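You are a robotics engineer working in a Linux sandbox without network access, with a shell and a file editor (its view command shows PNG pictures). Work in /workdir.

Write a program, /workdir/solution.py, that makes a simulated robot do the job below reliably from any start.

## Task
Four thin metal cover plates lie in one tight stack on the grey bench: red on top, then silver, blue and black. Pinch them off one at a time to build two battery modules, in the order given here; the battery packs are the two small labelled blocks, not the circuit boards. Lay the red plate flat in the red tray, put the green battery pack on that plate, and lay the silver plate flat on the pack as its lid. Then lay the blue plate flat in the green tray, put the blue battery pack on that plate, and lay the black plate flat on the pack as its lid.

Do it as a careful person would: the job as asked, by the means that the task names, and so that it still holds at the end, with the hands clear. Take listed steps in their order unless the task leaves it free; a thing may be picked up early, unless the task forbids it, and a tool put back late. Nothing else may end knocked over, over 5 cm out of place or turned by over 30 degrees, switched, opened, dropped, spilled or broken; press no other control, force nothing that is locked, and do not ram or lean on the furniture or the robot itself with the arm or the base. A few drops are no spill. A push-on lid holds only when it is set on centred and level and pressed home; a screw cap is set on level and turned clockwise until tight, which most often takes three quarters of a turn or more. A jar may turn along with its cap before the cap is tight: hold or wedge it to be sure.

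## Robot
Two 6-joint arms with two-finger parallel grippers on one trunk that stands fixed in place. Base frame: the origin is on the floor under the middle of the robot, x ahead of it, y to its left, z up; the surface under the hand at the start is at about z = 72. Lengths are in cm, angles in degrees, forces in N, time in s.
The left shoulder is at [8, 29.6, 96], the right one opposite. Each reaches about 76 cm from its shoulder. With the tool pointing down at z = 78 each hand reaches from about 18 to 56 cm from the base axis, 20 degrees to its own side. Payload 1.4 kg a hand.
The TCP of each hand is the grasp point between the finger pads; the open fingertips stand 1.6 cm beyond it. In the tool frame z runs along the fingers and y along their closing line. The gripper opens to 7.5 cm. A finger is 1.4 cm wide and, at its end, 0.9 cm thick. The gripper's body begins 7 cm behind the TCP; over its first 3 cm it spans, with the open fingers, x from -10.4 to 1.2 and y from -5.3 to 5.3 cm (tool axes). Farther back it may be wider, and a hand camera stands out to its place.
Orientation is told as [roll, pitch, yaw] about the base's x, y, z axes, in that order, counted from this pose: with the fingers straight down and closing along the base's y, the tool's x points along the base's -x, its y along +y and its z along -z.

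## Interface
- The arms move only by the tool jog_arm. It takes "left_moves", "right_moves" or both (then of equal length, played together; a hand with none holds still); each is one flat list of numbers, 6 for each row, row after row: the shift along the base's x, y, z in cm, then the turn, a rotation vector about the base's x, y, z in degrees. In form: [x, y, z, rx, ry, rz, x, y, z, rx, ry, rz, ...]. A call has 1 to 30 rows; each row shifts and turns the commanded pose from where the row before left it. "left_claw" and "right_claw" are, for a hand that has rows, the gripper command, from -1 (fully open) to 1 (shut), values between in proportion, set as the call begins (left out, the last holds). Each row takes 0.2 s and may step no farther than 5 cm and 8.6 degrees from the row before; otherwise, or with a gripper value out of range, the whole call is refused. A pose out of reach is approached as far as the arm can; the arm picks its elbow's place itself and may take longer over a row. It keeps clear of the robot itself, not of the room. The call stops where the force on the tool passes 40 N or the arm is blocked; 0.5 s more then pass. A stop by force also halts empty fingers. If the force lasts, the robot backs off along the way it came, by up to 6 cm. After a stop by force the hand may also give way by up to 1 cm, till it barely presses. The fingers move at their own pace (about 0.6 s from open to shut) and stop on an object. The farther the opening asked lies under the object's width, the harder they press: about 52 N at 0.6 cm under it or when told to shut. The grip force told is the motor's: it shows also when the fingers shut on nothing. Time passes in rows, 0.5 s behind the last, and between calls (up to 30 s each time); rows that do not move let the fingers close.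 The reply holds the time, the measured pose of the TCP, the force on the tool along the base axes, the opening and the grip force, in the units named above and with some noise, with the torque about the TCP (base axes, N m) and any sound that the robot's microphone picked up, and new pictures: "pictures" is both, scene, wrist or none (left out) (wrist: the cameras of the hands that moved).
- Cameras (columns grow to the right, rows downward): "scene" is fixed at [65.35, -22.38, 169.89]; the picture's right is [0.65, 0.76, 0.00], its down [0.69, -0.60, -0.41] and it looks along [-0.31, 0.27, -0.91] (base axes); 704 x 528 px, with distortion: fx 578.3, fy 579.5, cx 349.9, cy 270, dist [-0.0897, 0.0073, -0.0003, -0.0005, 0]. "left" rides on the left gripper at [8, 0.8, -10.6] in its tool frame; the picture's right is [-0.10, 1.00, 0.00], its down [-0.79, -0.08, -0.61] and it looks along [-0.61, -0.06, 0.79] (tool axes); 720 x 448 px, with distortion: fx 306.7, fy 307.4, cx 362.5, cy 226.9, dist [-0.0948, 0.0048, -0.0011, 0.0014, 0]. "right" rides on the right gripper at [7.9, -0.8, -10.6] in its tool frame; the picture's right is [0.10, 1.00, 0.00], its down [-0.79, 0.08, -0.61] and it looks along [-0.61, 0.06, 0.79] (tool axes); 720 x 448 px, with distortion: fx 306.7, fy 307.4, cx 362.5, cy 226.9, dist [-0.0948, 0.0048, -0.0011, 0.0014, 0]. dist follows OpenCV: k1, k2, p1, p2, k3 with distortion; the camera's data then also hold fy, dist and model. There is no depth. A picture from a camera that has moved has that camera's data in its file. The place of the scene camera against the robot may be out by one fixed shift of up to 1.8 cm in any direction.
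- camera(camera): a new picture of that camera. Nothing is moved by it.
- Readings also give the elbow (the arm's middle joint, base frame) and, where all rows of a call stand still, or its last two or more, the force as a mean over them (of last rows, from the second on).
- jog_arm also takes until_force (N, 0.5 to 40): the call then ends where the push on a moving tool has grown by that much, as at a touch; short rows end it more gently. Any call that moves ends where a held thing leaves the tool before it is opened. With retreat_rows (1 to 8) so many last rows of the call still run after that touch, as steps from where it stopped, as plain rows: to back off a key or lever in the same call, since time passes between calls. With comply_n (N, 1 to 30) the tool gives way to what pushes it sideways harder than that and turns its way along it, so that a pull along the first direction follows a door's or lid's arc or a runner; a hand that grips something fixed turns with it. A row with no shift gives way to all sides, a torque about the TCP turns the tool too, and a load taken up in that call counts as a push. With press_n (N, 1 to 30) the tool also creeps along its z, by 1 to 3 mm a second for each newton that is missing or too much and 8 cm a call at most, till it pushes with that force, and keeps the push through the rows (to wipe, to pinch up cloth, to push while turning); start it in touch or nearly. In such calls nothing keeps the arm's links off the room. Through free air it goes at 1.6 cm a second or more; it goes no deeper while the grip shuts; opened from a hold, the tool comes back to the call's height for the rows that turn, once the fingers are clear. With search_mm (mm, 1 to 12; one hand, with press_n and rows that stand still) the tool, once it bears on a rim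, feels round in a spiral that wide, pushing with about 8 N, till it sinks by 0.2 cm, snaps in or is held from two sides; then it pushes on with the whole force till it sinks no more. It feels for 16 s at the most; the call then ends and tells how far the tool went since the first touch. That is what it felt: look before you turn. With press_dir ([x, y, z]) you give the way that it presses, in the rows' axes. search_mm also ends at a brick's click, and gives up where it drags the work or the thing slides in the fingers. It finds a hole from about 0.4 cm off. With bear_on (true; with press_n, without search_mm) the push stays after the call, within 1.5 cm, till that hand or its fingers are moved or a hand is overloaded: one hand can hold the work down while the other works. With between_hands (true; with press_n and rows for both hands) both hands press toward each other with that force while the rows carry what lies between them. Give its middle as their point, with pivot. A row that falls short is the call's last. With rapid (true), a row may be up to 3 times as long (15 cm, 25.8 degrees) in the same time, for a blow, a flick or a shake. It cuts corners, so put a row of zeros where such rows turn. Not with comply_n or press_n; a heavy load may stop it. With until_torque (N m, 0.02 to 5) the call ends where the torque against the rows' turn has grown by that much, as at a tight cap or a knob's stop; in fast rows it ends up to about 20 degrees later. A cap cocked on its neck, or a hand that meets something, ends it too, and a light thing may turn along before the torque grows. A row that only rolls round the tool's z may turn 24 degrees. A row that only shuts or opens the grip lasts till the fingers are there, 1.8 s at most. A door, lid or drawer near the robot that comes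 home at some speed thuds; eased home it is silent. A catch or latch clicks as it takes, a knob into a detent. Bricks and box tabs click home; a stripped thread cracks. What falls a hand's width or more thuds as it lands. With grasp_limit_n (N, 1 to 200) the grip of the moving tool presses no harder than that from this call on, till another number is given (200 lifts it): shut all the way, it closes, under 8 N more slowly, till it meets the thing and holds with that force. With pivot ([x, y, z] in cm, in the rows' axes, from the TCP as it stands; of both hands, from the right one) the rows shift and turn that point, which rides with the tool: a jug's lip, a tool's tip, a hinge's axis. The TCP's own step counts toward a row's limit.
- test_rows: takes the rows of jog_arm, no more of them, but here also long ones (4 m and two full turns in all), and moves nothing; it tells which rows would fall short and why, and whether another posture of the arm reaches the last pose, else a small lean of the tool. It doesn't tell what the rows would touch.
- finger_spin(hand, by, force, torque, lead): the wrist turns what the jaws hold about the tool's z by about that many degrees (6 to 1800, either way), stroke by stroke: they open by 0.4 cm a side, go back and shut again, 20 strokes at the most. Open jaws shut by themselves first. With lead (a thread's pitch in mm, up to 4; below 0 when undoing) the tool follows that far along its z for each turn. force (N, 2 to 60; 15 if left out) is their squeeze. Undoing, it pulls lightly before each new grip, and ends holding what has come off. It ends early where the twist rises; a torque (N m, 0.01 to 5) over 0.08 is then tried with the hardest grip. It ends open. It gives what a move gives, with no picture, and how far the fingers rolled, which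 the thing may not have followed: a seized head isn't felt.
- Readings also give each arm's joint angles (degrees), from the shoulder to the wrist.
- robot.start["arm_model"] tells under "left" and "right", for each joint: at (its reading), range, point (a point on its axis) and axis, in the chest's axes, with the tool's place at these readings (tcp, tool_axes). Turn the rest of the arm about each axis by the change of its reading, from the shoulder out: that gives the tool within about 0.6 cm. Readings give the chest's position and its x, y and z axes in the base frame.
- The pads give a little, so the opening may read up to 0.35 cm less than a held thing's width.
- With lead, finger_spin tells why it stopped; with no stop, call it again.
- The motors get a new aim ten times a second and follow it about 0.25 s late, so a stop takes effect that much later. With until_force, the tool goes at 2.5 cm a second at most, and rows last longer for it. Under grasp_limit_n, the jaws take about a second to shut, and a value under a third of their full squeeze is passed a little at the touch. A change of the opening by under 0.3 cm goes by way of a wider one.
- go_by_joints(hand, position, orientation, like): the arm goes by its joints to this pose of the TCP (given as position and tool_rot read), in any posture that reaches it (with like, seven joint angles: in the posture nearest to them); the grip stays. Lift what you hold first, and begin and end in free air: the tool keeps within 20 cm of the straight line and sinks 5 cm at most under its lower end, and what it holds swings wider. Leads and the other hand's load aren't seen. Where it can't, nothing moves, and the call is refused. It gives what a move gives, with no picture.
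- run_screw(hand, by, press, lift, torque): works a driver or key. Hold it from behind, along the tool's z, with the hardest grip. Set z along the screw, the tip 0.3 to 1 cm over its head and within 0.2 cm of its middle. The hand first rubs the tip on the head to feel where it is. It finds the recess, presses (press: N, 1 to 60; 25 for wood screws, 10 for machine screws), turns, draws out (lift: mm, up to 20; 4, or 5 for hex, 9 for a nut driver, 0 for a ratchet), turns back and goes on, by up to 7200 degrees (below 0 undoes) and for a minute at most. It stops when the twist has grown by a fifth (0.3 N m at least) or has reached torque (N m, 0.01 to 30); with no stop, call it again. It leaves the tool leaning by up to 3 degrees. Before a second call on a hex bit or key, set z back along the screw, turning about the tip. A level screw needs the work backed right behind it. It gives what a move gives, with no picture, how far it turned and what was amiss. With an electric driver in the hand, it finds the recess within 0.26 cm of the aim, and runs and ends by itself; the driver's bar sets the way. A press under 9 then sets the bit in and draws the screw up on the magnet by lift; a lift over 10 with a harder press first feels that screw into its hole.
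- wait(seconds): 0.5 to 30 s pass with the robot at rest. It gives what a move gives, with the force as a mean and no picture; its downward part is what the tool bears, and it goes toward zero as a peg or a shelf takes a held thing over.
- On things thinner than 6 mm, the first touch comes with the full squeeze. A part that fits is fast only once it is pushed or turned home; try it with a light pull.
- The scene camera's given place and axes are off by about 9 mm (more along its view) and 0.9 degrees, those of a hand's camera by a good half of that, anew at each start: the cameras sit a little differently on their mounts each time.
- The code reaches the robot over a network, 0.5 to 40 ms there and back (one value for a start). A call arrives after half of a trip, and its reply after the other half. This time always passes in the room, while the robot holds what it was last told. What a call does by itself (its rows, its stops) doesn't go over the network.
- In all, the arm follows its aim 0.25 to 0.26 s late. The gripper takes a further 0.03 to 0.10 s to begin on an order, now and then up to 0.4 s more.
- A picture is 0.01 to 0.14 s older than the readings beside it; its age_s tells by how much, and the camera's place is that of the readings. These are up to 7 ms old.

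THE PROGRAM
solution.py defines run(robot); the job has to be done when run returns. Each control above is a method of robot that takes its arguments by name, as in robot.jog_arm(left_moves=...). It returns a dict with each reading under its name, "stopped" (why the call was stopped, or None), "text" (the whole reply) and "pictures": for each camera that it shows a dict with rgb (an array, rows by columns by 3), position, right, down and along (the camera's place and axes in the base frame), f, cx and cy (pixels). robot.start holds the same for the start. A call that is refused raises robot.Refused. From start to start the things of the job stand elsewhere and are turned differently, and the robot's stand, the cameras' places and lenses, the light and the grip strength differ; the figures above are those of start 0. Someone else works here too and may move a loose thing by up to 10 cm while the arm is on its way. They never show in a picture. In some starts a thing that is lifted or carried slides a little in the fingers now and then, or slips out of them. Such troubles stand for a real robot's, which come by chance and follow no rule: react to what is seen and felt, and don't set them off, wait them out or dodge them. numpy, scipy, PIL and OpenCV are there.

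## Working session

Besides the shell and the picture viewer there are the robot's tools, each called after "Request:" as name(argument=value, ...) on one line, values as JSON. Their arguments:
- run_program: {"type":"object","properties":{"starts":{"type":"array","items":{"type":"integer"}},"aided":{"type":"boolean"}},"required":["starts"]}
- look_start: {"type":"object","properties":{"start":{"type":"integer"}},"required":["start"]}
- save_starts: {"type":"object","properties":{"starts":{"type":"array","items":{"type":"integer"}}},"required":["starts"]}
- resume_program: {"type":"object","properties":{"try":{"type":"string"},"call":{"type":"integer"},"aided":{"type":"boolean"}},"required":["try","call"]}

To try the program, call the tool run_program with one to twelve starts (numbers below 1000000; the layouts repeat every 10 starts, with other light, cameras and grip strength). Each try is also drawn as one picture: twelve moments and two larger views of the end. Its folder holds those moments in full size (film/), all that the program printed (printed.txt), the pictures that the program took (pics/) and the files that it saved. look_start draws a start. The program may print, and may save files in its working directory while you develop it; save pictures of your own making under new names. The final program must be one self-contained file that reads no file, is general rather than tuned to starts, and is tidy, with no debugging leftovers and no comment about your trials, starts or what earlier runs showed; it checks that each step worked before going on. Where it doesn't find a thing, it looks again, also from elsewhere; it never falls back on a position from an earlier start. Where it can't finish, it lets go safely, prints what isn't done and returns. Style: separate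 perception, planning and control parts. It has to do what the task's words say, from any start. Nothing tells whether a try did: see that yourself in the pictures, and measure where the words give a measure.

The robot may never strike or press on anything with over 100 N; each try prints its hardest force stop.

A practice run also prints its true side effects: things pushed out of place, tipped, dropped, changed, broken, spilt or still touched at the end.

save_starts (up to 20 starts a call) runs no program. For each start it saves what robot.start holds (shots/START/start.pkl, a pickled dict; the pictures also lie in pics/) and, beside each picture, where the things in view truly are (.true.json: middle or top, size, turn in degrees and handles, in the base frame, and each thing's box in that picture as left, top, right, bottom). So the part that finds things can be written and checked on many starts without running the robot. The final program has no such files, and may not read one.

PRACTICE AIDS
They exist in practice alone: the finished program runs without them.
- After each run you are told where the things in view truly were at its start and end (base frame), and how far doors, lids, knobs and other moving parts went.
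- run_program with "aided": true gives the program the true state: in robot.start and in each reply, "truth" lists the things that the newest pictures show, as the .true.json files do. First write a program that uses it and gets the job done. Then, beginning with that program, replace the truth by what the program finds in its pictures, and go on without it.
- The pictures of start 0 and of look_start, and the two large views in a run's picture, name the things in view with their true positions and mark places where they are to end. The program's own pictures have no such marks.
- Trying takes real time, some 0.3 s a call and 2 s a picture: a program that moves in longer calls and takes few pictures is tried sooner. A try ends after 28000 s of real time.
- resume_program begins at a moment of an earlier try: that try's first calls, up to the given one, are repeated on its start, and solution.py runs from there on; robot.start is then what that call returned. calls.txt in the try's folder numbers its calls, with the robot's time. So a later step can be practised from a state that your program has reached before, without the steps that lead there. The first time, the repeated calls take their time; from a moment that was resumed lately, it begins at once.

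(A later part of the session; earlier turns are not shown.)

```bash
cd /workdir; cat src/50_world.py
```

```text
# ---------------------------------------------------------------------------
# Perception: what lies where
# ---------------------------------------------------------------------------

def area_around(points, margin):
    """The part of the bench within a margin of these points."""
    places = np.clip(np.reshape(points, (-1, 3))[:, :2], *BENCH_AREA.T)
    return np.clip([places.min(0) - margin, places.max(0) + margin], *BENCH_AREA.T).T


def overlap(first, second):
    return np.clip(first.T, *second.T).T


class Thing:
    """A tray, pack or plate. It can only lie on things of a lower layer, which were there before it."""

    def __init__(self, colour, shape, layer, stacked_on=()):
        self.colour, self.shape, self.layer, self.stacked_on = colour, shape, layer, stacked_on
        self.shapes, self.landmark, self.whereabouts = [shape], None, BENCH_AREA

    def __str__(self):
        return f"the {self.colour} {self.shape.name}"

    @property
    def known(self):
        return self.whereabouts is None

    @property
    def pose(self):
        """Its origin is the middle of its underside."""
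        return self.landmark.pose

    def taken_as(self, shape):
        """A stand-in for the thing lying another way up."""
        stand_in = copy(self)
        stand_in.shape = shape
        return stand_in

    def heights(self, points):
        """Height of its upper side over or under these points; that of the bench where it is not."""
        pose, (length, width, height) = self.pose, self.shape.size
        local = pose.inverse @ points
        climb = (height - local[..., 2]) / pose.R[2, 2]
        x, y, _ = np.moveaxis(local + climb[..., None] * pose.R[2], -1, 0)
        heights = np.where(box(x, y, length, width), points[..., 2] + climb, BENCH_Z)
        return np.where(box(x, y, *TRAY_INSIDE), BENCH_Z + TRAY_FLOOR, heights) if self.shape is TRAY else heights

    def lies_over(self, other):
        points = self.pose @ self.shape.footprint(-0.3, spacing=0.8)
        return self.layer > other.layer and (other.heights(points) > BENCH_Z).any()

    def walls_between(self, eye, points):
        """Corners of those walls of this tray that stand between the eye and all of the points."""
        walls = []
        for axis, sign in product((0, 1), (-1, 1)):
            beyond = sign * (self.pose.inverse @ [eye, *points])[:, axis] - TRAY_INSIDE[axis] / 2
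            if (beyond[0] * beyond[1:] < 0).all():
                wall = TRAY.body
                wall[:, axis] = sign * np.maximum(sign * wall[:, axis], TRAY_INSIDE[axis] / 2)
                walls.append(self.pose @ wall)
        return walls


def ground(points, things):
    """Height, at these points, of the bench and of these things on it."""
    return np.max([np.full(points.shape[:-1], BENCH_Z)] + [thing.heights(points) for thing in things], axis=0)


@dataclass
class Finding:
    """A pose that explains a picture, how well it does, and whether it takes a stack to lie beneath."""

    merit: float
    pose: Pose
    sighting: Sighting
    stacked: bool


class World:
    """The things of the job as last seen, and the ground that they make for one another."""

    FLAT = np.array([20.0, 20.0, 0.03, 0.2, 0.2, 60.0])
    TILTED = np.array([20.0, 20.0, 0.07, 8.0, 8.0, 60.0])
    NEARBY = np.array([0.4, 0.4, np.inf, np.inf, np.inf, 4.0])
    SLOPES = np.array(list(product(np.arange(-5, 6) * 0.15, repeat=2)))
    NUDGES = [Pose(attitude(heading) @ [1.3, 0, 0]).turned(turn)
              for heading, turn in product(range(0, 360, 60), (-10, 10))]

    def __init__(self, start):
        self.calibration = Calibration(start)
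        self.trays = {colour: Thing(colour, TRAY, 0) for colour in ("red", "green")}
        self.packs = {colour: Thing(colour, PACK, 1) for colour in ("green", "blue")}
        self.plates = {}
        for layer, colour in enumerate(("black", "blue", "silver", "red"), 2):
            self.plates[colour] = Thing(colour, PLATE, layer, list(self.plates.values()))
        self.things = [*self.trays.values(), *self.packs.values(), *self.plates.values()]

    @property
    def known(self):
        return [thing for thing in self.things if thing.known]

    def load(self, thing):
        """What lies on or in the thing."""
        return [other for other in self.known if other.lies_over(thing)]

    def plate_under(self, thing):
        """The topmost plate that the thing lies close upon, if any."""
        plates = [plate for plate in self.plates.values()
                  if plate.known and thing.lies_over(plate) and thing.pose.p[2] < plate.pose.p[2] + 0.8]
        return max(plates, key=lambda plate: plate.layer, default=None)

    def beneath(self, thing):
        """All that the thing could lie on."""
        return [other for other in self.known if other.layer < thing.layer]

    def around(self, thing):
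        """All that stays where it is when the thing is cleared and moved."""
        return [other for other in self.known if other is not thing and not (thing.known and other.lies_over(thing))]

    def neighbours(self, thing):
        """The packs and plates within a finger's room of the thing, and what lies on them, the topmost first."""
        points = thing.pose @ thing.shape.footprint(1.6)
        near = [other for other in self.around(thing)
                if other.shape is not TRAY and (other.heights(points) > BENCH_Z).any()]
        return sorted(set(near).union(*map(self.load, near)) - {thing}, key=lambda other: -other.layer)

    def is_borne(self, thing, pose, play):
        """Whether the thing, at this pose, keeps out of the ground and has something under its upper half."""
        inner, outer = (pose @ thing.shape.footprint(margin) for margin in (-0.6, 0.3))
        upper = outer[outer[:, 2] > pose.p[2] - 0.05]
        gaps = [(points[:, 2] - ground(points, self.beneath(thing))).min() for points in (inner, upper)]
        return gaps[0] > -play and gaps[1] < play

    def rest(self, thing, pose, margin=-0.3):
        """How the thing comes to lie on the ground, with its middle and heading as in this pose."""
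        points, slope = pose @ thing.shape.footprint(margin), np.zeros(2)
        under, grid = ground(points, self.beneath(thing)), (points - pose.p) @ attitude(pose.yaw)
        for scale in (1, 0.2, 0.04):
            slopes = slope + scale * self.SLOPES
            heights = (under - slopes @ grid[:, :2].T).max(1)
            best = np.argmin(heights + 0.15 * np.linalg.norm(slopes, axis=1))
            slope = slopes[best]
        pitch, roll = np.degrees(np.arctan([slope[0], slope[1] / np.hypot(1, slope[0])]))
        return Pose([*pose.p[:2], heights[best]], attitude(pose.yaw, pitch, roll))

    def firm_spots(self, thing, pose):
        """Points of the thing's top, in its axes, on which a finger can press without tipping it.
        Its height tells whether its very edge is borne."""
        margin = min((-0.3, 0.2), key=lambda margin: abs(self.rest(thing, pose, margin).p[2] - pose.p[2]))
        grid = thing.shape.footprint(margin)
        points = self.rest(thing, pose, margin) @ grid
        gaps = points[:, 2] - ground(points, self.beneath(thing))
        hull = cv2.convexHull(grid[gaps < gaps.min() + 0.08, :2].astype(np.float32))
        firm = [cv2.pointPolygonTest(hull, (x, y), True) > 0.45 for x, y, _ in grid]
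        return grid[firm] + [0, 0, thing.shape.size[2]]

    def in_place(self, thing, under):
        """Whether the thing lies flat within a tray, or flat and square on another thing."""
        offset = under.pose.inverse @ thing.pose
        if under.shape is TRAY:
            x, y, _ = (offset @ ring(thing.shape.size[0], thing.shape.size[1] + 1.8, 0.05, 0)).T
            placed, height = box(x, y, *TRAY_INSIDE).all(), TRAY_FLOOR
        else:
            placed = np.linalg.norm(offset.p[:2]) < 0.7 and abs(wrapped(offset.yaw, 180)) < 8
            height = under.shape.size[2]
        return placed and offset.tilt < 3 and abs(offset.p[2] - height) < 0.17 and thing.shape is not PACK_ON_SIDE

    def leeway(self, thing, pose, nearby):
        """Covariance of a pose in which the thing lies flat, or leans with its lowest corner on the ground."""
        if pose.tilt < 3:
            return np.diag(np.minimum(self.FLAT, nearby)) ** 2
        transfer = twist_axes(pose.R.T) @ twist_transfer(pose.p - thing.shape.lowest_corner(pose))
        return transfer @ np.diag(np.minimum(self.TILTED, nearby)) ** 2 @ transfer.T

    def put(self, thing, pose, nearby=NEARBY):
        """Takes the thing to be about at this pose."""
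        thing.landmark = self.calibration.include(Landmark(pose, self.leeway(thing, pose, nearby)))
        thing.whereabouts = None

    def stack_up(self, plates, pose):
        """Takes the plates to lie on one another on the bench, square beneath this pose."""
        for level, plate in enumerate(plates):
            self.put(plate, Pose.level(*pose.p[:2], BENCH_Z + level * PLATE.size[2], pose.yaw))

    def lift(self, thing):
        """Takes the thing off the ground; wherever it comes down, it is on top, and a pack may tumble."""
        self.stack_up([plate for plate in thing.stacked_on if plate.known and thing.lies_over(plate)], thing.pose)
        thing.whereabouts = area_around(thing.pose.p, 8)
        thing.landmark, thing.stacked_on = None, ()
        thing.layer = 1 + max(other.layer for other in self.things)
        thing.shapes = [PACK, PACK_ON_SIDE] if thing.shape is PACK else thing.shapes

    def unblocked(self, view, thing, pose):
        """The view without what may hide the thing at this pose."""
        solids = [other.pose @ other.shape.body for other in self.known if other.layer > thing.layer]
        if thing.shape is not TRAY and thing.shape.lowest_corner(pose)[2] < BENCH_Z + 0.9:
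            uphill = pose.p - 9 * pose.R[:, 2]
            solids += [wall for tray in self.trays.values() if tray.known and tray.pose.distance(pose) < 18
                       for wall in tray.walls_between(view.pose.p, [pose.p, uphill])]
        return view.behind(solids, 2)

    def track(self, view, thing, demands=((2, 0.66), (5, 0.75))):
        """Fits the thing where it is expected; tells whether it is there, or None if that is out of view."""
        clear = self.unblocked(view, thing, thing.pose)
        if share_in_view(clear, thing.shape, thing.pose) < 0.3:
            return None
        doubt = self.calibration.doubt(view, thing.landmark)
        for sigmas, least_support in demands:
            seen = fit_outline(clear, thing.shape, thing.colour, thing.pose, doubt, sigmas)
            if seen and seen.support > least_support and seen.surprise < 25:
                self.calibration.add(view, thing.landmark, seen)
                return True
        return False

    def fit(self, view, thing, guess, stacked):
        """Fits the thing as it could lie, on the ground or on its stack, while it looks as in the guess."""
        ray = guess.p - view.pose.p
        height = BENCH_Z + PLATE.size[2] * len(thing.stacked_on) if stacked else self.rest(thing, guess).p[2]
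        start = guess.shifted(ray * (height - guess.p[2]) / ray[2])
        start = start if stacked else self.rest(thing, start)
        doubt = view.doubt_at(start) + self.leeway(thing, start, 1.5 * self.NEARBY)
        seen = fit_outline(self.unblocked(view, thing, start), thing.shape, thing.colour, start, doubt)
        if seen is None or seen.visible < 0.45:
            return None
        tilted = start.tilt >= 3
        pose = seen.pose if tilted else Pose(seen.pose.p, start.R).turned(seen.pose.yaw - start.yaw)
        pose = pose.raised(thing.shape.lowest_corner(start)[2] - thing.shape.lowest_corner(pose)[2])
        if not stacked and not self.is_borne(thing, pose, play=0.6 if tilted else 0.15):
            return None
        for other in self.plates.values():
            alike = {other.colour, thing.colour} == set(GREYS)
            if alike and other.known and other.pose.distance(pose) < 2 and not self.load(other):
                return None
        return Finding(seen.support * seen.visible ** 0.3 + 0.05 * stacked - 0.06 * tilted, pose, seen, stacked)

    def best_fit(self, view, thing, guesses):
        ways = product(guesses, thing.shape.turns, {False, bool(thing.stacked_on)})
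        findings = [self.fit(view, thing, guess.turned(turn), stacked) for guess, turn, stacked in ways]
        return max(filter(None, findings), key=lambda finding: finding.merit, default=None)

    def likeliest(self, view, thing, area):
        """The best finding, within an area of the view, of the thing lying flat or leaning."""
        levels = BENCH_Z + np.array([0.0] if thing.shape is TRAY else [0.3, 1.4, 2.6])
        scored = [found for level in levels for found in search(view, thing.shape, thing.colour, level, area, 3)]
        heading = thing.pose.yaw if thing.landmark else 0.0
        guesses = [pose.turned(180 * round((heading - pose.yaw) / 180))
                   for _, pose in sorted(scored, key=lambda found: -found[0])]
        best = self.best_fit(view, thing, guesses)
        if thing.shape is TRAY or best and best.merit > 0.8 and best.pose.tilt < 3:
            return best
        return self.best_fit(view, thing, guesses + [guess @ nudge for guess in guesses[:3] for nudge in self.NUDGES])

    def seek(self, view, thing, area):
        """Searches an area of the view for the thing, any way up that it may be; tells whether it is found."""
        for shape in thing.shapes:
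            best = self.likeliest(view, thing.taken_as(shape), area)
            if best and best.merit > (0.72 if thing.known else 0.68 if shape is PACK_ON_SIDE else 0.62):
                thing.shape = shape
                if not (shape is TRAY and thing.known and self.calibration.fits(view, thing.landmark, best.sighting)):
                    self.relocate(thing, best)
                self.calibration.add(view, thing.landmark, best.sighting)
                return True
        return False

    def relocate(self, thing, finding):
        """Puts the thing where it was found: a tray with its contents, a plate with its stack."""
        pose = finding.pose
        if thing.shape is TRAY and thing.landmark:
            for other in self.load(thing):
                self.put(other, pose @ thing.pose.inverse @ other.pose)
        if finding.stacked and not all(plate.known and plate.pose.distance(pose) < 2.5 for plate in thing.stacked_on):
            self.stack_up(thing.stacked_on, pose)
        self.put(thing, pose, nearby=np.inf)

    def update(self, view, thing):
        """Tells whether the thing may be hidden, or shows: where it was, around there, or faintly where it was."""
        return (self.track(view, thing) is not False or self.seek(view, thing, area_around(thing.pose.p, 13))
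                or self.track(view, thing, demands=[(2, 0.42)]))

    def review(self, view, thing):
        """Looks for the packs and plates next to a thing, which it may have shifted, and under it."""
        near = [other for other in self.around(thing)
                if other.shape is not TRAY and other.pose.distance(thing.pose) < 10]
        for other in sorted(near, key=lambda other: -other.layer):
            above = [plate for plate in self.known if other in plate.stacked_on]
            tracked = self.track(view, other)
            if (tracked is False or above and not tracked) and self.seek(view, other, area_around(other.pose.p, 7)):
                for plate in above:
                    if plate.pose.distance(other.pose) > 1:
                        plate.stacked_on = ()
                        self.put(plate, self.rest(plate, plate.pose))

    def watch_trays(self, view, hand):
        """Updates the trays near the hand; one that is not even faintly seen in plain view has to be found anew."""
        near = [tray for tray in self.trays.values() if tray.known and tray.pose.distance(hand) < 24]
        for tray in sorted(near, key=lambda tray: tray.pose.distance(hand)):
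            area = area_around(tray.pose.p, 13)
            if self.track(view, tray) is False and not self.seek(view, tray, area):
                faint = self.likeliest(view, tray, area)
                if share_in_view(view, TRAY, tray.pose) > 0.6 and not (faint and faint.pose.distance(tray.pose) < 2):
                    tray.whereabouts = area
                    raise Setback(f"{tray} is not where it was")

    def face_shows(self, view, plate):
        """Whether what is in view of the plate's face has its colour."""
        colours = view.colours(view.project(plate.pose @ plate.shape.footprint(-0.4))[None])[0]
        colours = colours[np.isfinite(colours[:, 0])]
        return len(colours) < 10 or np.mean(purity(colours, plate.colour) > 1) > 0.3

    def clutter(self, view):
        """A test of whether the view shows, at points of the bench, anything but it and the known things."""
        clear = view.behind([thing.pose @ thing.shape.body for thing in self.known], 5)

        def cluttered(points):
            pixels = view.project(points * [1, 1, 0] + [0, 0, BENCH_Z])[None]
            if np.isnan(view.colours(pixels)).any() or points[:, 0].min() < BENCH_AREA[0, 0] + 3:
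                return True
            colours = clear.colours(pixels)[0]
            colours = np.vstack([colours[np.isfinite(colours[:, 0])], np.ones(3)])
            usual = np.median(colours, axis=0).clip(0.65)
            foreign = (np.abs(colours - usual).max(1) > 0.3) | (purity(colours, "silver") < 1)
            return foreign.sum() > 0.015 * len(points)

        return cluttered
```

```bash
cd /workdir; cat src/90_job.py
```

```text
# ---------------------------------------------------------------------------
# The job
# ---------------------------------------------------------------------------

class Job:
    """Works on the first step that is not done, again and again, until all are seen to be done."""

    PATIENCE = 24
    CALIBRATION_LOOKS = ((14, -75, 0), (11, -30, 25), (11, 0, 0), (9, 45, 0), (9, 90, 0))

    def __init__(self, robot):
        self.world = World(robot.start)
        self.planner = Planner(self.world)
        self.worker = Worker(robot, self.world, self.planner)
        trays, packs, plates = self.world.trays, self.world.packs, self.world.plates
        self.modules = [(trays["red"], plates["red"], packs["green"], plates["silver"]),
                        (trays["green"], plates["blue"], packs["blue"], plates["black"])]
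        self.steps = [step for module in self.modules for step in zip(module[1:], module)]
        self.uncalibrated, self.drags, self.stuck = list(SIDES), Counter(), set()

    def open_steps(self):
        return [(thing, under) for thing, under in self.steps
                if not (thing.known and under.known and self.world.in_place(thing, under))]

    def calibrate(self, side):
        """Looks at the tray on the arm's side from several postures."""
        sign = 1 if side == "left" else -1
        tray = max(self.world.trays.values(), key=lambda tray: sign * tray.pose.p[1])
        for height, turn, lean in self.CALIBRATION_LOOKS:
            hand = self.planner.viewpoint(side, tray.pose.p, height, sign * turn, lean)
            if hand:
                self.worker.go(side, hand)
                self.worker.look()
        self.uncalibrated.remove(side)

    def confirm(self, thing):
        """Looks at the thing and its neighbours from close by; it counts as lost if it does not show."""
        side = "left" if thing.pose.p[1] > 0 else "right"
        for turn in (0, 60, -60):
            hand = self.planner.viewpoint(side, thing.pose.p, 9, turn)
            if hand:
                self.worker.go(side, hand)
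                view = self.worker.look()
                if self.world.update(view, thing):
                    self.world.review(view, thing)
                    return True
        thing.whereabouts = area_around(thing.pose.p, 11)
        return False

    def searches(self, area):
        """Views, and the areas to search in them: first where a thing is likeliest, then everywhere."""
        for part in (BENCH_AREA,) if area is BENCH_AREA else (area, BENCH_AREA):
            if part is BENCH_AREA:
                yield self.worker.survey(), part
            for side, hand in self.planner.sweep(part):
                self.worker.go(side, hand)
                self.worker.arm.set_opening(FULL_OPENING)
                yield self.worker.look(), overlap(part, area_around(hand.p, 20))

    def find(self, thing):
        if not any(self.world.seek(view, thing, area) and self.confirm(thing)
                   for view, area in self.searches(thing.whereabouts)):
            raise Lost(f"{thing} is nowhere to be seen")

    def set_aside(self, thing, grips, onward=None):
        """Lays the thing on a bare spot of the bench: out of the way, or within reach of a goal."""
        near = thing.pose.p if onward is None else (thing.pose.p + onward.p) / 2
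        spot, grip = self.planner.spare_place(self.worker.survey(), thing, grips, near, onward)
        if spot is None:
            raise Setback(f"there is no spare place for {thing}")
        self.take(thing, grip)
        if thing.shape is PACK_ON_SIDE:
            self.worker.tip_over(spot)
        else:
            self.worker.set_down(spot)

    def place_on(self, under, thing, grips):
        """Where the thing belongs, in the axes of what is to bear it."""
        if under.shape is not TRAY:
            return Pose().raised(under.shape.size[2])
        later = next(module[2:] for module in self.modules if module[0] is under)
        parts = [(thing, grips)] + [(part, self.planner.grips(part, part.pose)) for part in later if part.known]
        place = self.planner.module_place(under, parts)
        if place is None:
            raise Setback(f"there is no room in {under}")
        return under.pose.inverse @ place

    def take(self, thing, grip):
        self.worker.take(thing, grip)
        self.drags[thing] = 0
        self.stuck.discard(thing)

    def drag(self, view, thing, shunned=None):
        """Slides the thing away from a pose, or else to where it can be gripped; tells whether it could."""
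        plan = self.planner.drag(view, thing, shunned)
        if plan:
            self.drags[thing] += 1
            self.worker.drag(thing, *plan)
            if thing.stacked_on and self.confirm(thing.stacked_on[-1]):
                thing.stacked_on = ()
        return bool(plan)

    def make_room(self, view, thing):
        """Takes or drags a neighbour away from a thing that is stuck; tells whether it could."""
        for other in self.world.neighbours(thing):
            load, grips = set(self.world.load(other)), self.planner.grips(other, other.pose)
            self.stuck.add(thing)
            if not load and grips and grips[0].cost < 5:
                self.set_aside(other, grips)
                return True
            if load <= {thing} and self.drag(view, other, thing.pose):
                return True
        return False

    def loosen(self, thing, grips):
        """Moves a thing that is hard to grip, or what hems it in; tells whether it did either."""
        misses = len(self.planner.tried[thing]) * (0.5 if thing.stacked_on else 1.3)
        hardship = misses + min((grip.risk for grip in grips), default=np.inf)
        perched = thing.pose.p[2] > BENCH_Z + 2
        if hardship < 2.8 + 2 * self.drags[thing] + 3.5 * perched:
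            return False
        view = self.worker.survey()
        if self.drag(view, thing):
            return True
        if hardship > 8 and (self.make_room(view, thing) or self.drag(view, thing, thing.pose)):
            return True
        if not grips:
            raise Setback(f"there is no way to take {thing}")
        return False

    def work_on(self, thing, under):
        """Makes one move toward laying the thing on the other."""
        in_the_way = self.stuck.union(self.world.load(thing), self.world.load(under)) - {thing}
        moved = max(in_the_way, key=lambda other: other.layer, default=thing)
        grips = self.planner.grips(moved, moved.pose)
        if self.loosen(moved, grips):
            return
        if in_the_way or moved.shape is PACK_ON_SIDE:
            self.set_aside(moved, grips)
            return
        offset = self.place_on(under, thing, grips)
        grip = self.planner.transfer(grips, under.pose @ offset, self.planner.RELAY_COST + grips[0].cost)[1]
        if grip is None or under.shape is not TRAY and not self.worker.preview(under, offset, grip):
            self.set_aside(thing, grips, under.pose @ offset)
            return
        self.check_next(thing, under)
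        self.take(thing, grip)
        self.worker.carry(under, offset)
        self.check_next(thing, under)
        self.worker.set_down(under.pose @ offset)

    def check_next(self, thing, under):
        if self.open_steps()[0] != (thing, under):
            raise Setback(f"{under} is not in its place")

    def advance(self):
        """Does the next thing that there is to do; tells whether the job is seen to be done."""
        lost = [thing for thing in [*self.world.trays.values(), *(step[0] for step in self.steps)] if not thing.known]
        if self.uncalibrated and not any(thing.shape is TRAY for thing in lost):
            self.calibrate(self.uncalibrated[0])
        elif lost:
            self.find(lost[0])
        elif self.open_steps():
            self.work_on(*self.open_steps()[0])
        else:
            return all([self.confirm(module[-1]) for module in self.modules]) and not self.open_steps()
        return False

    def begin(self):
        self.worker.get_ready()
        view = self.worker.survey()
        for thing in [*self.world.trays.values(), *self.world.packs.values(), self.world.plates["red"]]:
            self.world.seek(view, thing, BENCH_AREA)

    def attempt(self, action):
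        """Frees the hand and tries an action; a setback is only told, as the next look shows what it has left."""
        try:
            self.worker.recover()
            return action()
        except Setback as setback:
            print(setback)
            return None

    def run(self):
        fewest_open, patience = len(self.steps), self.PATIENCE
        try:
            self.attempt(self.begin)
            while patience and not self.attempt(self.advance):
                patience = self.PATIENCE if len(self.open_steps()) < fewest_open else patience - 1
                fewest_open = min(fewest_open, len(self.open_steps()))
        except Exception as reason:
            print(f"The job cannot go on: {reason}.")
        self.attempt(self.worker.park)
        for thing, under in self.open_steps():
            print(f"Not done: {thing} on {under}.")


def run(robot):
    Job(robot).run()
```

```bash
cd /workdir; cat src/00_head.py src/10_geometry.py src/20_views.py
```

```text
"""Builds two battery modules from a tight stack of four thin cover plates.

Perception fits the outlines of the known things to the pictures and, from the same fits,
calibrates the soft arms and the cameras. Planning chooses grips, places and routes that the arms
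reach. Control moves an arm against its joint friction. The job does each step, looks whether it
worked, and redoes what did not. Lengths are in cm, angles in degrees, forces in N.
"""

from collections import Counter, defaultdict
from contextlib import suppress
from copy import copy
from dataclasses import dataclass, replace
from itertools import compress, product

import cv2
import numpy as np
from scipy.linalg import block_diag
from scipy.spatial.transform import Rotation

SIDES = ("left", "right")
BENCH_Z = 72.0
BENCH_AREA = np.array([[20.0, 76.0], [-48.0, 52.0]])
CARRY_Z = BENCH_Z + 4.4
TIP_BEYOND_TCP = 1.6
TIP_EDGE = 0.25
FULL_OPENING = 7.5
PINCH_DEPTH = 0.1
TRAY_FLOOR = 0.4
TRAY_INSIDE = (18.8, 11.8)


class Setback(Exception):
    """A step did not work; the job looks again and retries."""


class Lost(Exception):
    """A thing was not found, so the job cannot go on."""


# ---------------------------------------------------------------------------
# Geometry
# ---------------------------------------------------------------------------

def rotation(vector):
    """Matrix of a rotation vector in degrees."""
    return cv2.Rodrigues(np.radians(np.asarray(vector, float)))[0]


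def rotation_vector(matrix):
    """Rotation vector, in degrees, of a matrix."""
    return Rotation.from_matrix(matrix).as_rotvec(degrees=True)


def attitude(yaw, lean=0.0, roll=0.0):
    """Axes turned by yaw, with the fingers leaning forward and the closing line rolled."""
    return rotation([0, 0, yaw]) @ rotation([0, -lean, 0]) @ rotation([roll, 0, 0])


def wrapped(angle, period=360.0):
    return (angle + period / 2) % period - period / 2


def skew(v):
    return np.array([[0, -v[2], v[1]], [v[2], 0, -v[0]], [-v[1], v[0], 0]])


def nearest_rotation(matrix):
    left, _, right = np.linalg.svd(matrix)
    return left @ right


def twist_transfer(offset):
    """Maps a small twist (cm, degrees) at one point to the same motion at a point that far away."""
    matrix = np.eye(6)
    matrix[:3, 3:] = -np.radians(skew(offset))
    return matrix


def twist_axes(R):
    """Maps a twist given in the axes R to the axes that R is given in."""
    return np.kron(np.eye(2), R)


class Pose:
    """A rigid placement. Things have x along their length and z up; a hand has its origin between
    the fingertips, y along the closing line and z from the fingertips toward the wrist."""

    def __init__(self, p=(0.0, 0.0, 0.0), R=None):
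        self.p = np.array(p, float)
        self.R = np.eye(3) if R is None else R

    @classmethod
    def level(cls, x, y, z, yaw):
        return cls([x, y, z], attitude(yaw))

    @classmethod
    def of_twist(cls, twist):
        return cls(twist[:3], rotation(twist[3:]))

    def __matmul__(self, other):
        if isinstance(other, Pose):
            return Pose(self.p + self.R @ other.p, self.R @ other.R)
        return np.asarray(other, float) @ self.R.T + self.p

    @property
    def inverse(self):
        return Pose(-self.R.T @ self.p, self.R.T)

    @property
    def twist(self):
        return np.r_[self.p, rotation_vector(self.R)]

    @property
    def yaw(self):
        return np.degrees(np.arctan2(self.R[1, 0], self.R[0, 0]))

    @property
    def tilt(self):
        return np.degrees(np.arccos(np.clip(self.R[2, 2], -1, 1)))

    def shifted(self, shift):
        return Pose(self.p + shift, self.R)

    def raised(self, height):
        return self.shifted([0, 0, height])

    def turned(self, angle):
        """The same placement turned about its own z axis."""
        return Pose(self.p, self.R @ attitude(angle))

    def step_to(self, other):
        """Shift and turn, in the outer axes, that lead from this placement to the other."""
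        return np.r_[other.p - self.p, rotation_vector(other.R @ self.R.T)]

    def distance(self, other):
        """Distance as seen from above."""
        return np.linalg.norm(self.p[:2] - other.p[:2])


class Chain:
    """The nominal kinematics of one arm: it swings, bends in three joints, rolls and spins."""

    MOVING = [0, 1, 3, 4, 5, 6]
    SQUARE = np.array([0.0, 0.0, 90.0, 90.0, 90.0, 0.0])
    TOOL_IN_HAND = Pose([0, 0, TIP_BEYOND_TCP], np.diag([-1.0, 1.0, -1.0]))

    def __init__(self, start, side):
        model = start["arm_model"][side]
        chest = Pose(start["chest position"], nearest_rotation(np.transpose(start["chest axes"])))
        tool = chest @ Pose(model["tcp"], nearest_rotation(np.transpose(model["tool_axes"])))
        axes = np.array(model["axis"])[self.MOVING] @ chest.R.T
        self.side = side
        self.limits = np.array(model["range"])[self.MOVING]
        self.hand, self.axes, self.points = self.bend(
            tool @ self.TOOL_IN_HAND.inverse, axes / np.linalg.norm(axes, axis=1, keepdims=True),
            chest @ np.array(model["point"])[self.MOVING], self.SQUARE - np.array(model["at"])[self.MOVING])
        self.wrist = np.r_[self.points[5, :2], self.points[4, 2]]

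    @staticmethod
    def bend(hand, axes, points, angles):
        """The hand, the joints' axes and points on them, after the joints have turned by these angles."""
        link, new_axes, new_points = Pose(), [], []
        for axis, point, angle in zip(axes, points, angles):
            new_axes.append(link.R @ axis)
            new_points.append(link @ point)
            turn = rotation(axis * angle)
            link = link @ Pose(point - turn @ point, turn)
        return link @ hand, np.array(new_axes), np.array(new_points)

    def forward(self, joints):
        """The hand, and the twist that one degree of each joint gives it."""
        hand, axes, points = self.bend(self.hand, self.axes, self.points, joints - self.SQUARE)
        return hand, np.vstack([np.radians(np.cross(axes, hand.p - points)).T, axes.T])

    def inverse(self, hand):
        """The joint angles, elbow up, that put the hand there; None if the arm is too short."""
        wrist = hand @ (self.hand.inverse @ self.wrist) - self.points[0]
        swing = np.degrees(np.arctan2(wrist[1], wrist[0]))
        pitch, roll, spin = Rotation.from_matrix(attitude(-swing) @ hand.R).as_euler("YXZ", degrees=True)
        links = np.diff(np.vstack([self.points[:4], self.wrist]), axis=0)
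        mount, upper, fore, last = links[:, 0] + 1j * links[:, 2]
        goal = np.hypot(*wrist[:2]) + 1j * wrist[2] - mount - last * np.exp(-1j * np.radians(pitch))
        cosine = (abs(goal) ** 2 - abs(upper) ** 2 - abs(fore) ** 2) / (2 * abs(upper * fore))
        if abs(cosine) > 1:
            return None
        elbow = np.angle(fore / upper) + np.arccos(cosine)
        shoulder, elbow = np.degrees([np.angle((upper + fore * np.exp(-1j * elbow)) / goal), elbow])
        angles = np.array([swing, shoulder, elbow, pitch - shoulder - elbow, roll, spin])
        return self.SQUARE + angles * np.sign(self.axes.sum(1))

    def read_hand(self, reading):
        roll, pitch, yaw = reading[self.side + "_tool_rot"]
        R = attitude(yaw, -pitch, roll)
        return Pose(reading[self.side + "_position"] - TIP_BEYOND_TCP * R[:, 2], R)

    def read_joints(self, reading):
        """The joint angles, sharpened by the finer reading of the tool's position."""
        joints = np.array(reading[self.side + "_joint angles"])[self.MOVING]
        hand, jacobian = self.forward(joints)
        weight = np.array([6.0, 6.0, 6.0, 1.0, 1.0, 1.0])
        system = np.vstack([jacobian * weight[:, None], np.eye(6)])
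        error = np.r_[hand.step_to(self.read_hand(reading)) * weight, np.zeros(6)]
        return joints + np.linalg.lstsq(system, error, rcond=None)[0]


# ---------------------------------------------------------------------------
# Perception: pictures
# ---------------------------------------------------------------------------

LEAST_CHROMA = {"red": 0.3, "green": 0.15, "blue": 0.24}
GREYS = {"silver": (0.25, 9.0), "black": (-1.0, 0.62)}


class View:
    """One picture with its lens, and the calibration's best guess of where it was taken from."""

    def __init__(self, camera, picture, joints=None):
        self.camera, self.joints = camera, joints
        self.focal = np.array([picture["f"], picture.get("fy", picture["f"])])
        self.centre = np.array([picture["cx"], picture["cy"]])
        self.distortion = np.array(picture.get("dist", np.zeros(5)), float)
        self.pose = reported_pose(picture)
        self.doubt = np.zeros((6, 6))
        self.image = picture["rgb"].astype(np.float32)
        self.hidden = np.zeros(self.image.shape[:2], np.uint8)
        self.image /= bench_grey(self.image, self.colours(self.project(level_grid(BENCH_AREA, 1.0, BENCH_Z))))

    def pixels(self, local):
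        """Pixels of points given in the camera's axes; far outside the picture where not in view."""
        depth = np.maximum(local[..., 2], 1e-3)
        x, y = local[..., 0] / depth, local[..., 1] / depth
        r2 = x * x + y * y
        k1, k2, p1, p2, k3 = self.distortion
        radial = 1 + r2 * (k1 + r2 * (k2 + r2 * k3))
        bent = np.stack([x * radial + 2 * p1 * x * y + p2 * (r2 + 2 * x * x),
                         y * radial + 2 * p2 * x * y + p1 * (r2 + 2 * y * y)], -1)
        return np.where((r2 < 3.5)[..., None], bent * self.focal + self.centre, -1e4)

    def project(self, points):
        return self.pixels(self.pose.inverse @ points)

    def doubt_at(self, pose):
        """Covariance, in its own axes, that the camera's uncertainty lends to a thing's pose."""
        transfer = twist_axes(pose.R.T) @ twist_transfer(pose.p - self.pose.p)
        return transfer @ self.doubt @ transfer.T

    def behind(self, solids, margin):
        """A copy of the view that these convex solids, widened by a margin in pixels, block."""
        view = copy(self)
        view.hidden = self.hidden.copy()
        for corners in solids:
            local = self.pose.inverse @ corners
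            if local[:, 2].max() > 0:
                local[:, 2] = np.maximum(local[:, 2], 0.56 * np.linalg.norm(local[:, :2], axis=1) + 1e-3)
                hull = cv2.convexHull(np.round(self.pixels(local)).astype(np.int32))
                cv2.fillConvexPoly(view.hidden, hull, 1)
                cv2.polylines(view.hidden, [hull], True, 1, 2 * int(margin) + 1)
        return view

    def colours(self, pixels):
        """Colours at a grid of pixels; not a number outside the picture and where it is blocked."""
        where = pixels.astype(np.float32)
        colours = cv2.remap(self.image, where, None, cv2.INTER_LINEAR, borderValue=(np.nan,) * 3)
        colours[cv2.remap(self.hidden, where, None, cv2.INTER_NEAREST) > 0] = np.nan
        return colours


def reported_pose(picture):
    axes = np.transpose([picture["right"], picture["down"], picture["along"]])
    return Pose(picture["position"], nearest_rotation(axes))


def level_grid(area, spacing, height):
    """Rows and columns of points that cover an area at this height."""
    xs, ys = np.meshgrid(*(np.arange(low, high, spacing) for low, high in area))
    return np.dstack([xs, ys, np.full(xs.shape, height)])


def bench_grey(image, samples):
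    """The colour that the well lit bench has in an image, given samples of which most show the bench."""
    samples = np.vstack([samples[np.isfinite(samples[..., 0])], np.zeros(3)]) + 1
    cast = np.median(samples / samples.mean(1, keepdims=True), axis=0)
    colours = image[::5, ::5].reshape(-1, 3) / cast
    light = colours.mean(1)
    greys = light[(np.ptp(colours, axis=1) < 0.25 * light) & (light > np.percentile(light, 60))]
    return cast * max(np.median(greys if len(greys) else light), 1)


def chroma(colours, name):
    red, green, blue = np.moveaxis(colours, -1, 0)
    if name == "red":
        return red - np.maximum(green, blue)
    if name == "green":
        return green - np.maximum(np.maximum(red, 2.5 * red - 1.5 * blue), 1.4 * blue - 0.4 * green)
    return blue - np.maximum(red, 2 * green - blue)


def purity(colours, name):
    """Above 1 where the colours pass as the named one."""
    light = colours.mean(-1)
    if name in GREYS:
        darkest, lightest = GREYS[name]
        neutral = 2 - np.ptp(colours, axis=-1) / (0.25 * light + 0.05)
        return np.minimum(neutral, 1 + 5 * np.minimum(light - darkest, lightest - light))
    return chroma(colours, name) / (LEAST_CHROMA[name] * (light + 0.06))


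def hand_solids(opening):
    """Corners, in the hand's axes, of the two fingers and the gripper's body."""
    finger = np.array([[-0.4, 0, 0], [0.25, 0, 0], [-0.4, 0.3, 0], [0.8, 0, 1.6], [-0.5, 0.7, 2.4],
                       [2.6, 0, 8.0], [-1.3, 0, 7.0], [-1.3, 2.0, 6.4], [-0.6, 2.0, 8.6]])
    finger[:, 1] += opening / 2
    body = np.array(list(product((-0.6, 4.0), (-4.0, 4.0), (7.9, 11.0))))
    return [finger, finger * [1, -1, 1], body]
```

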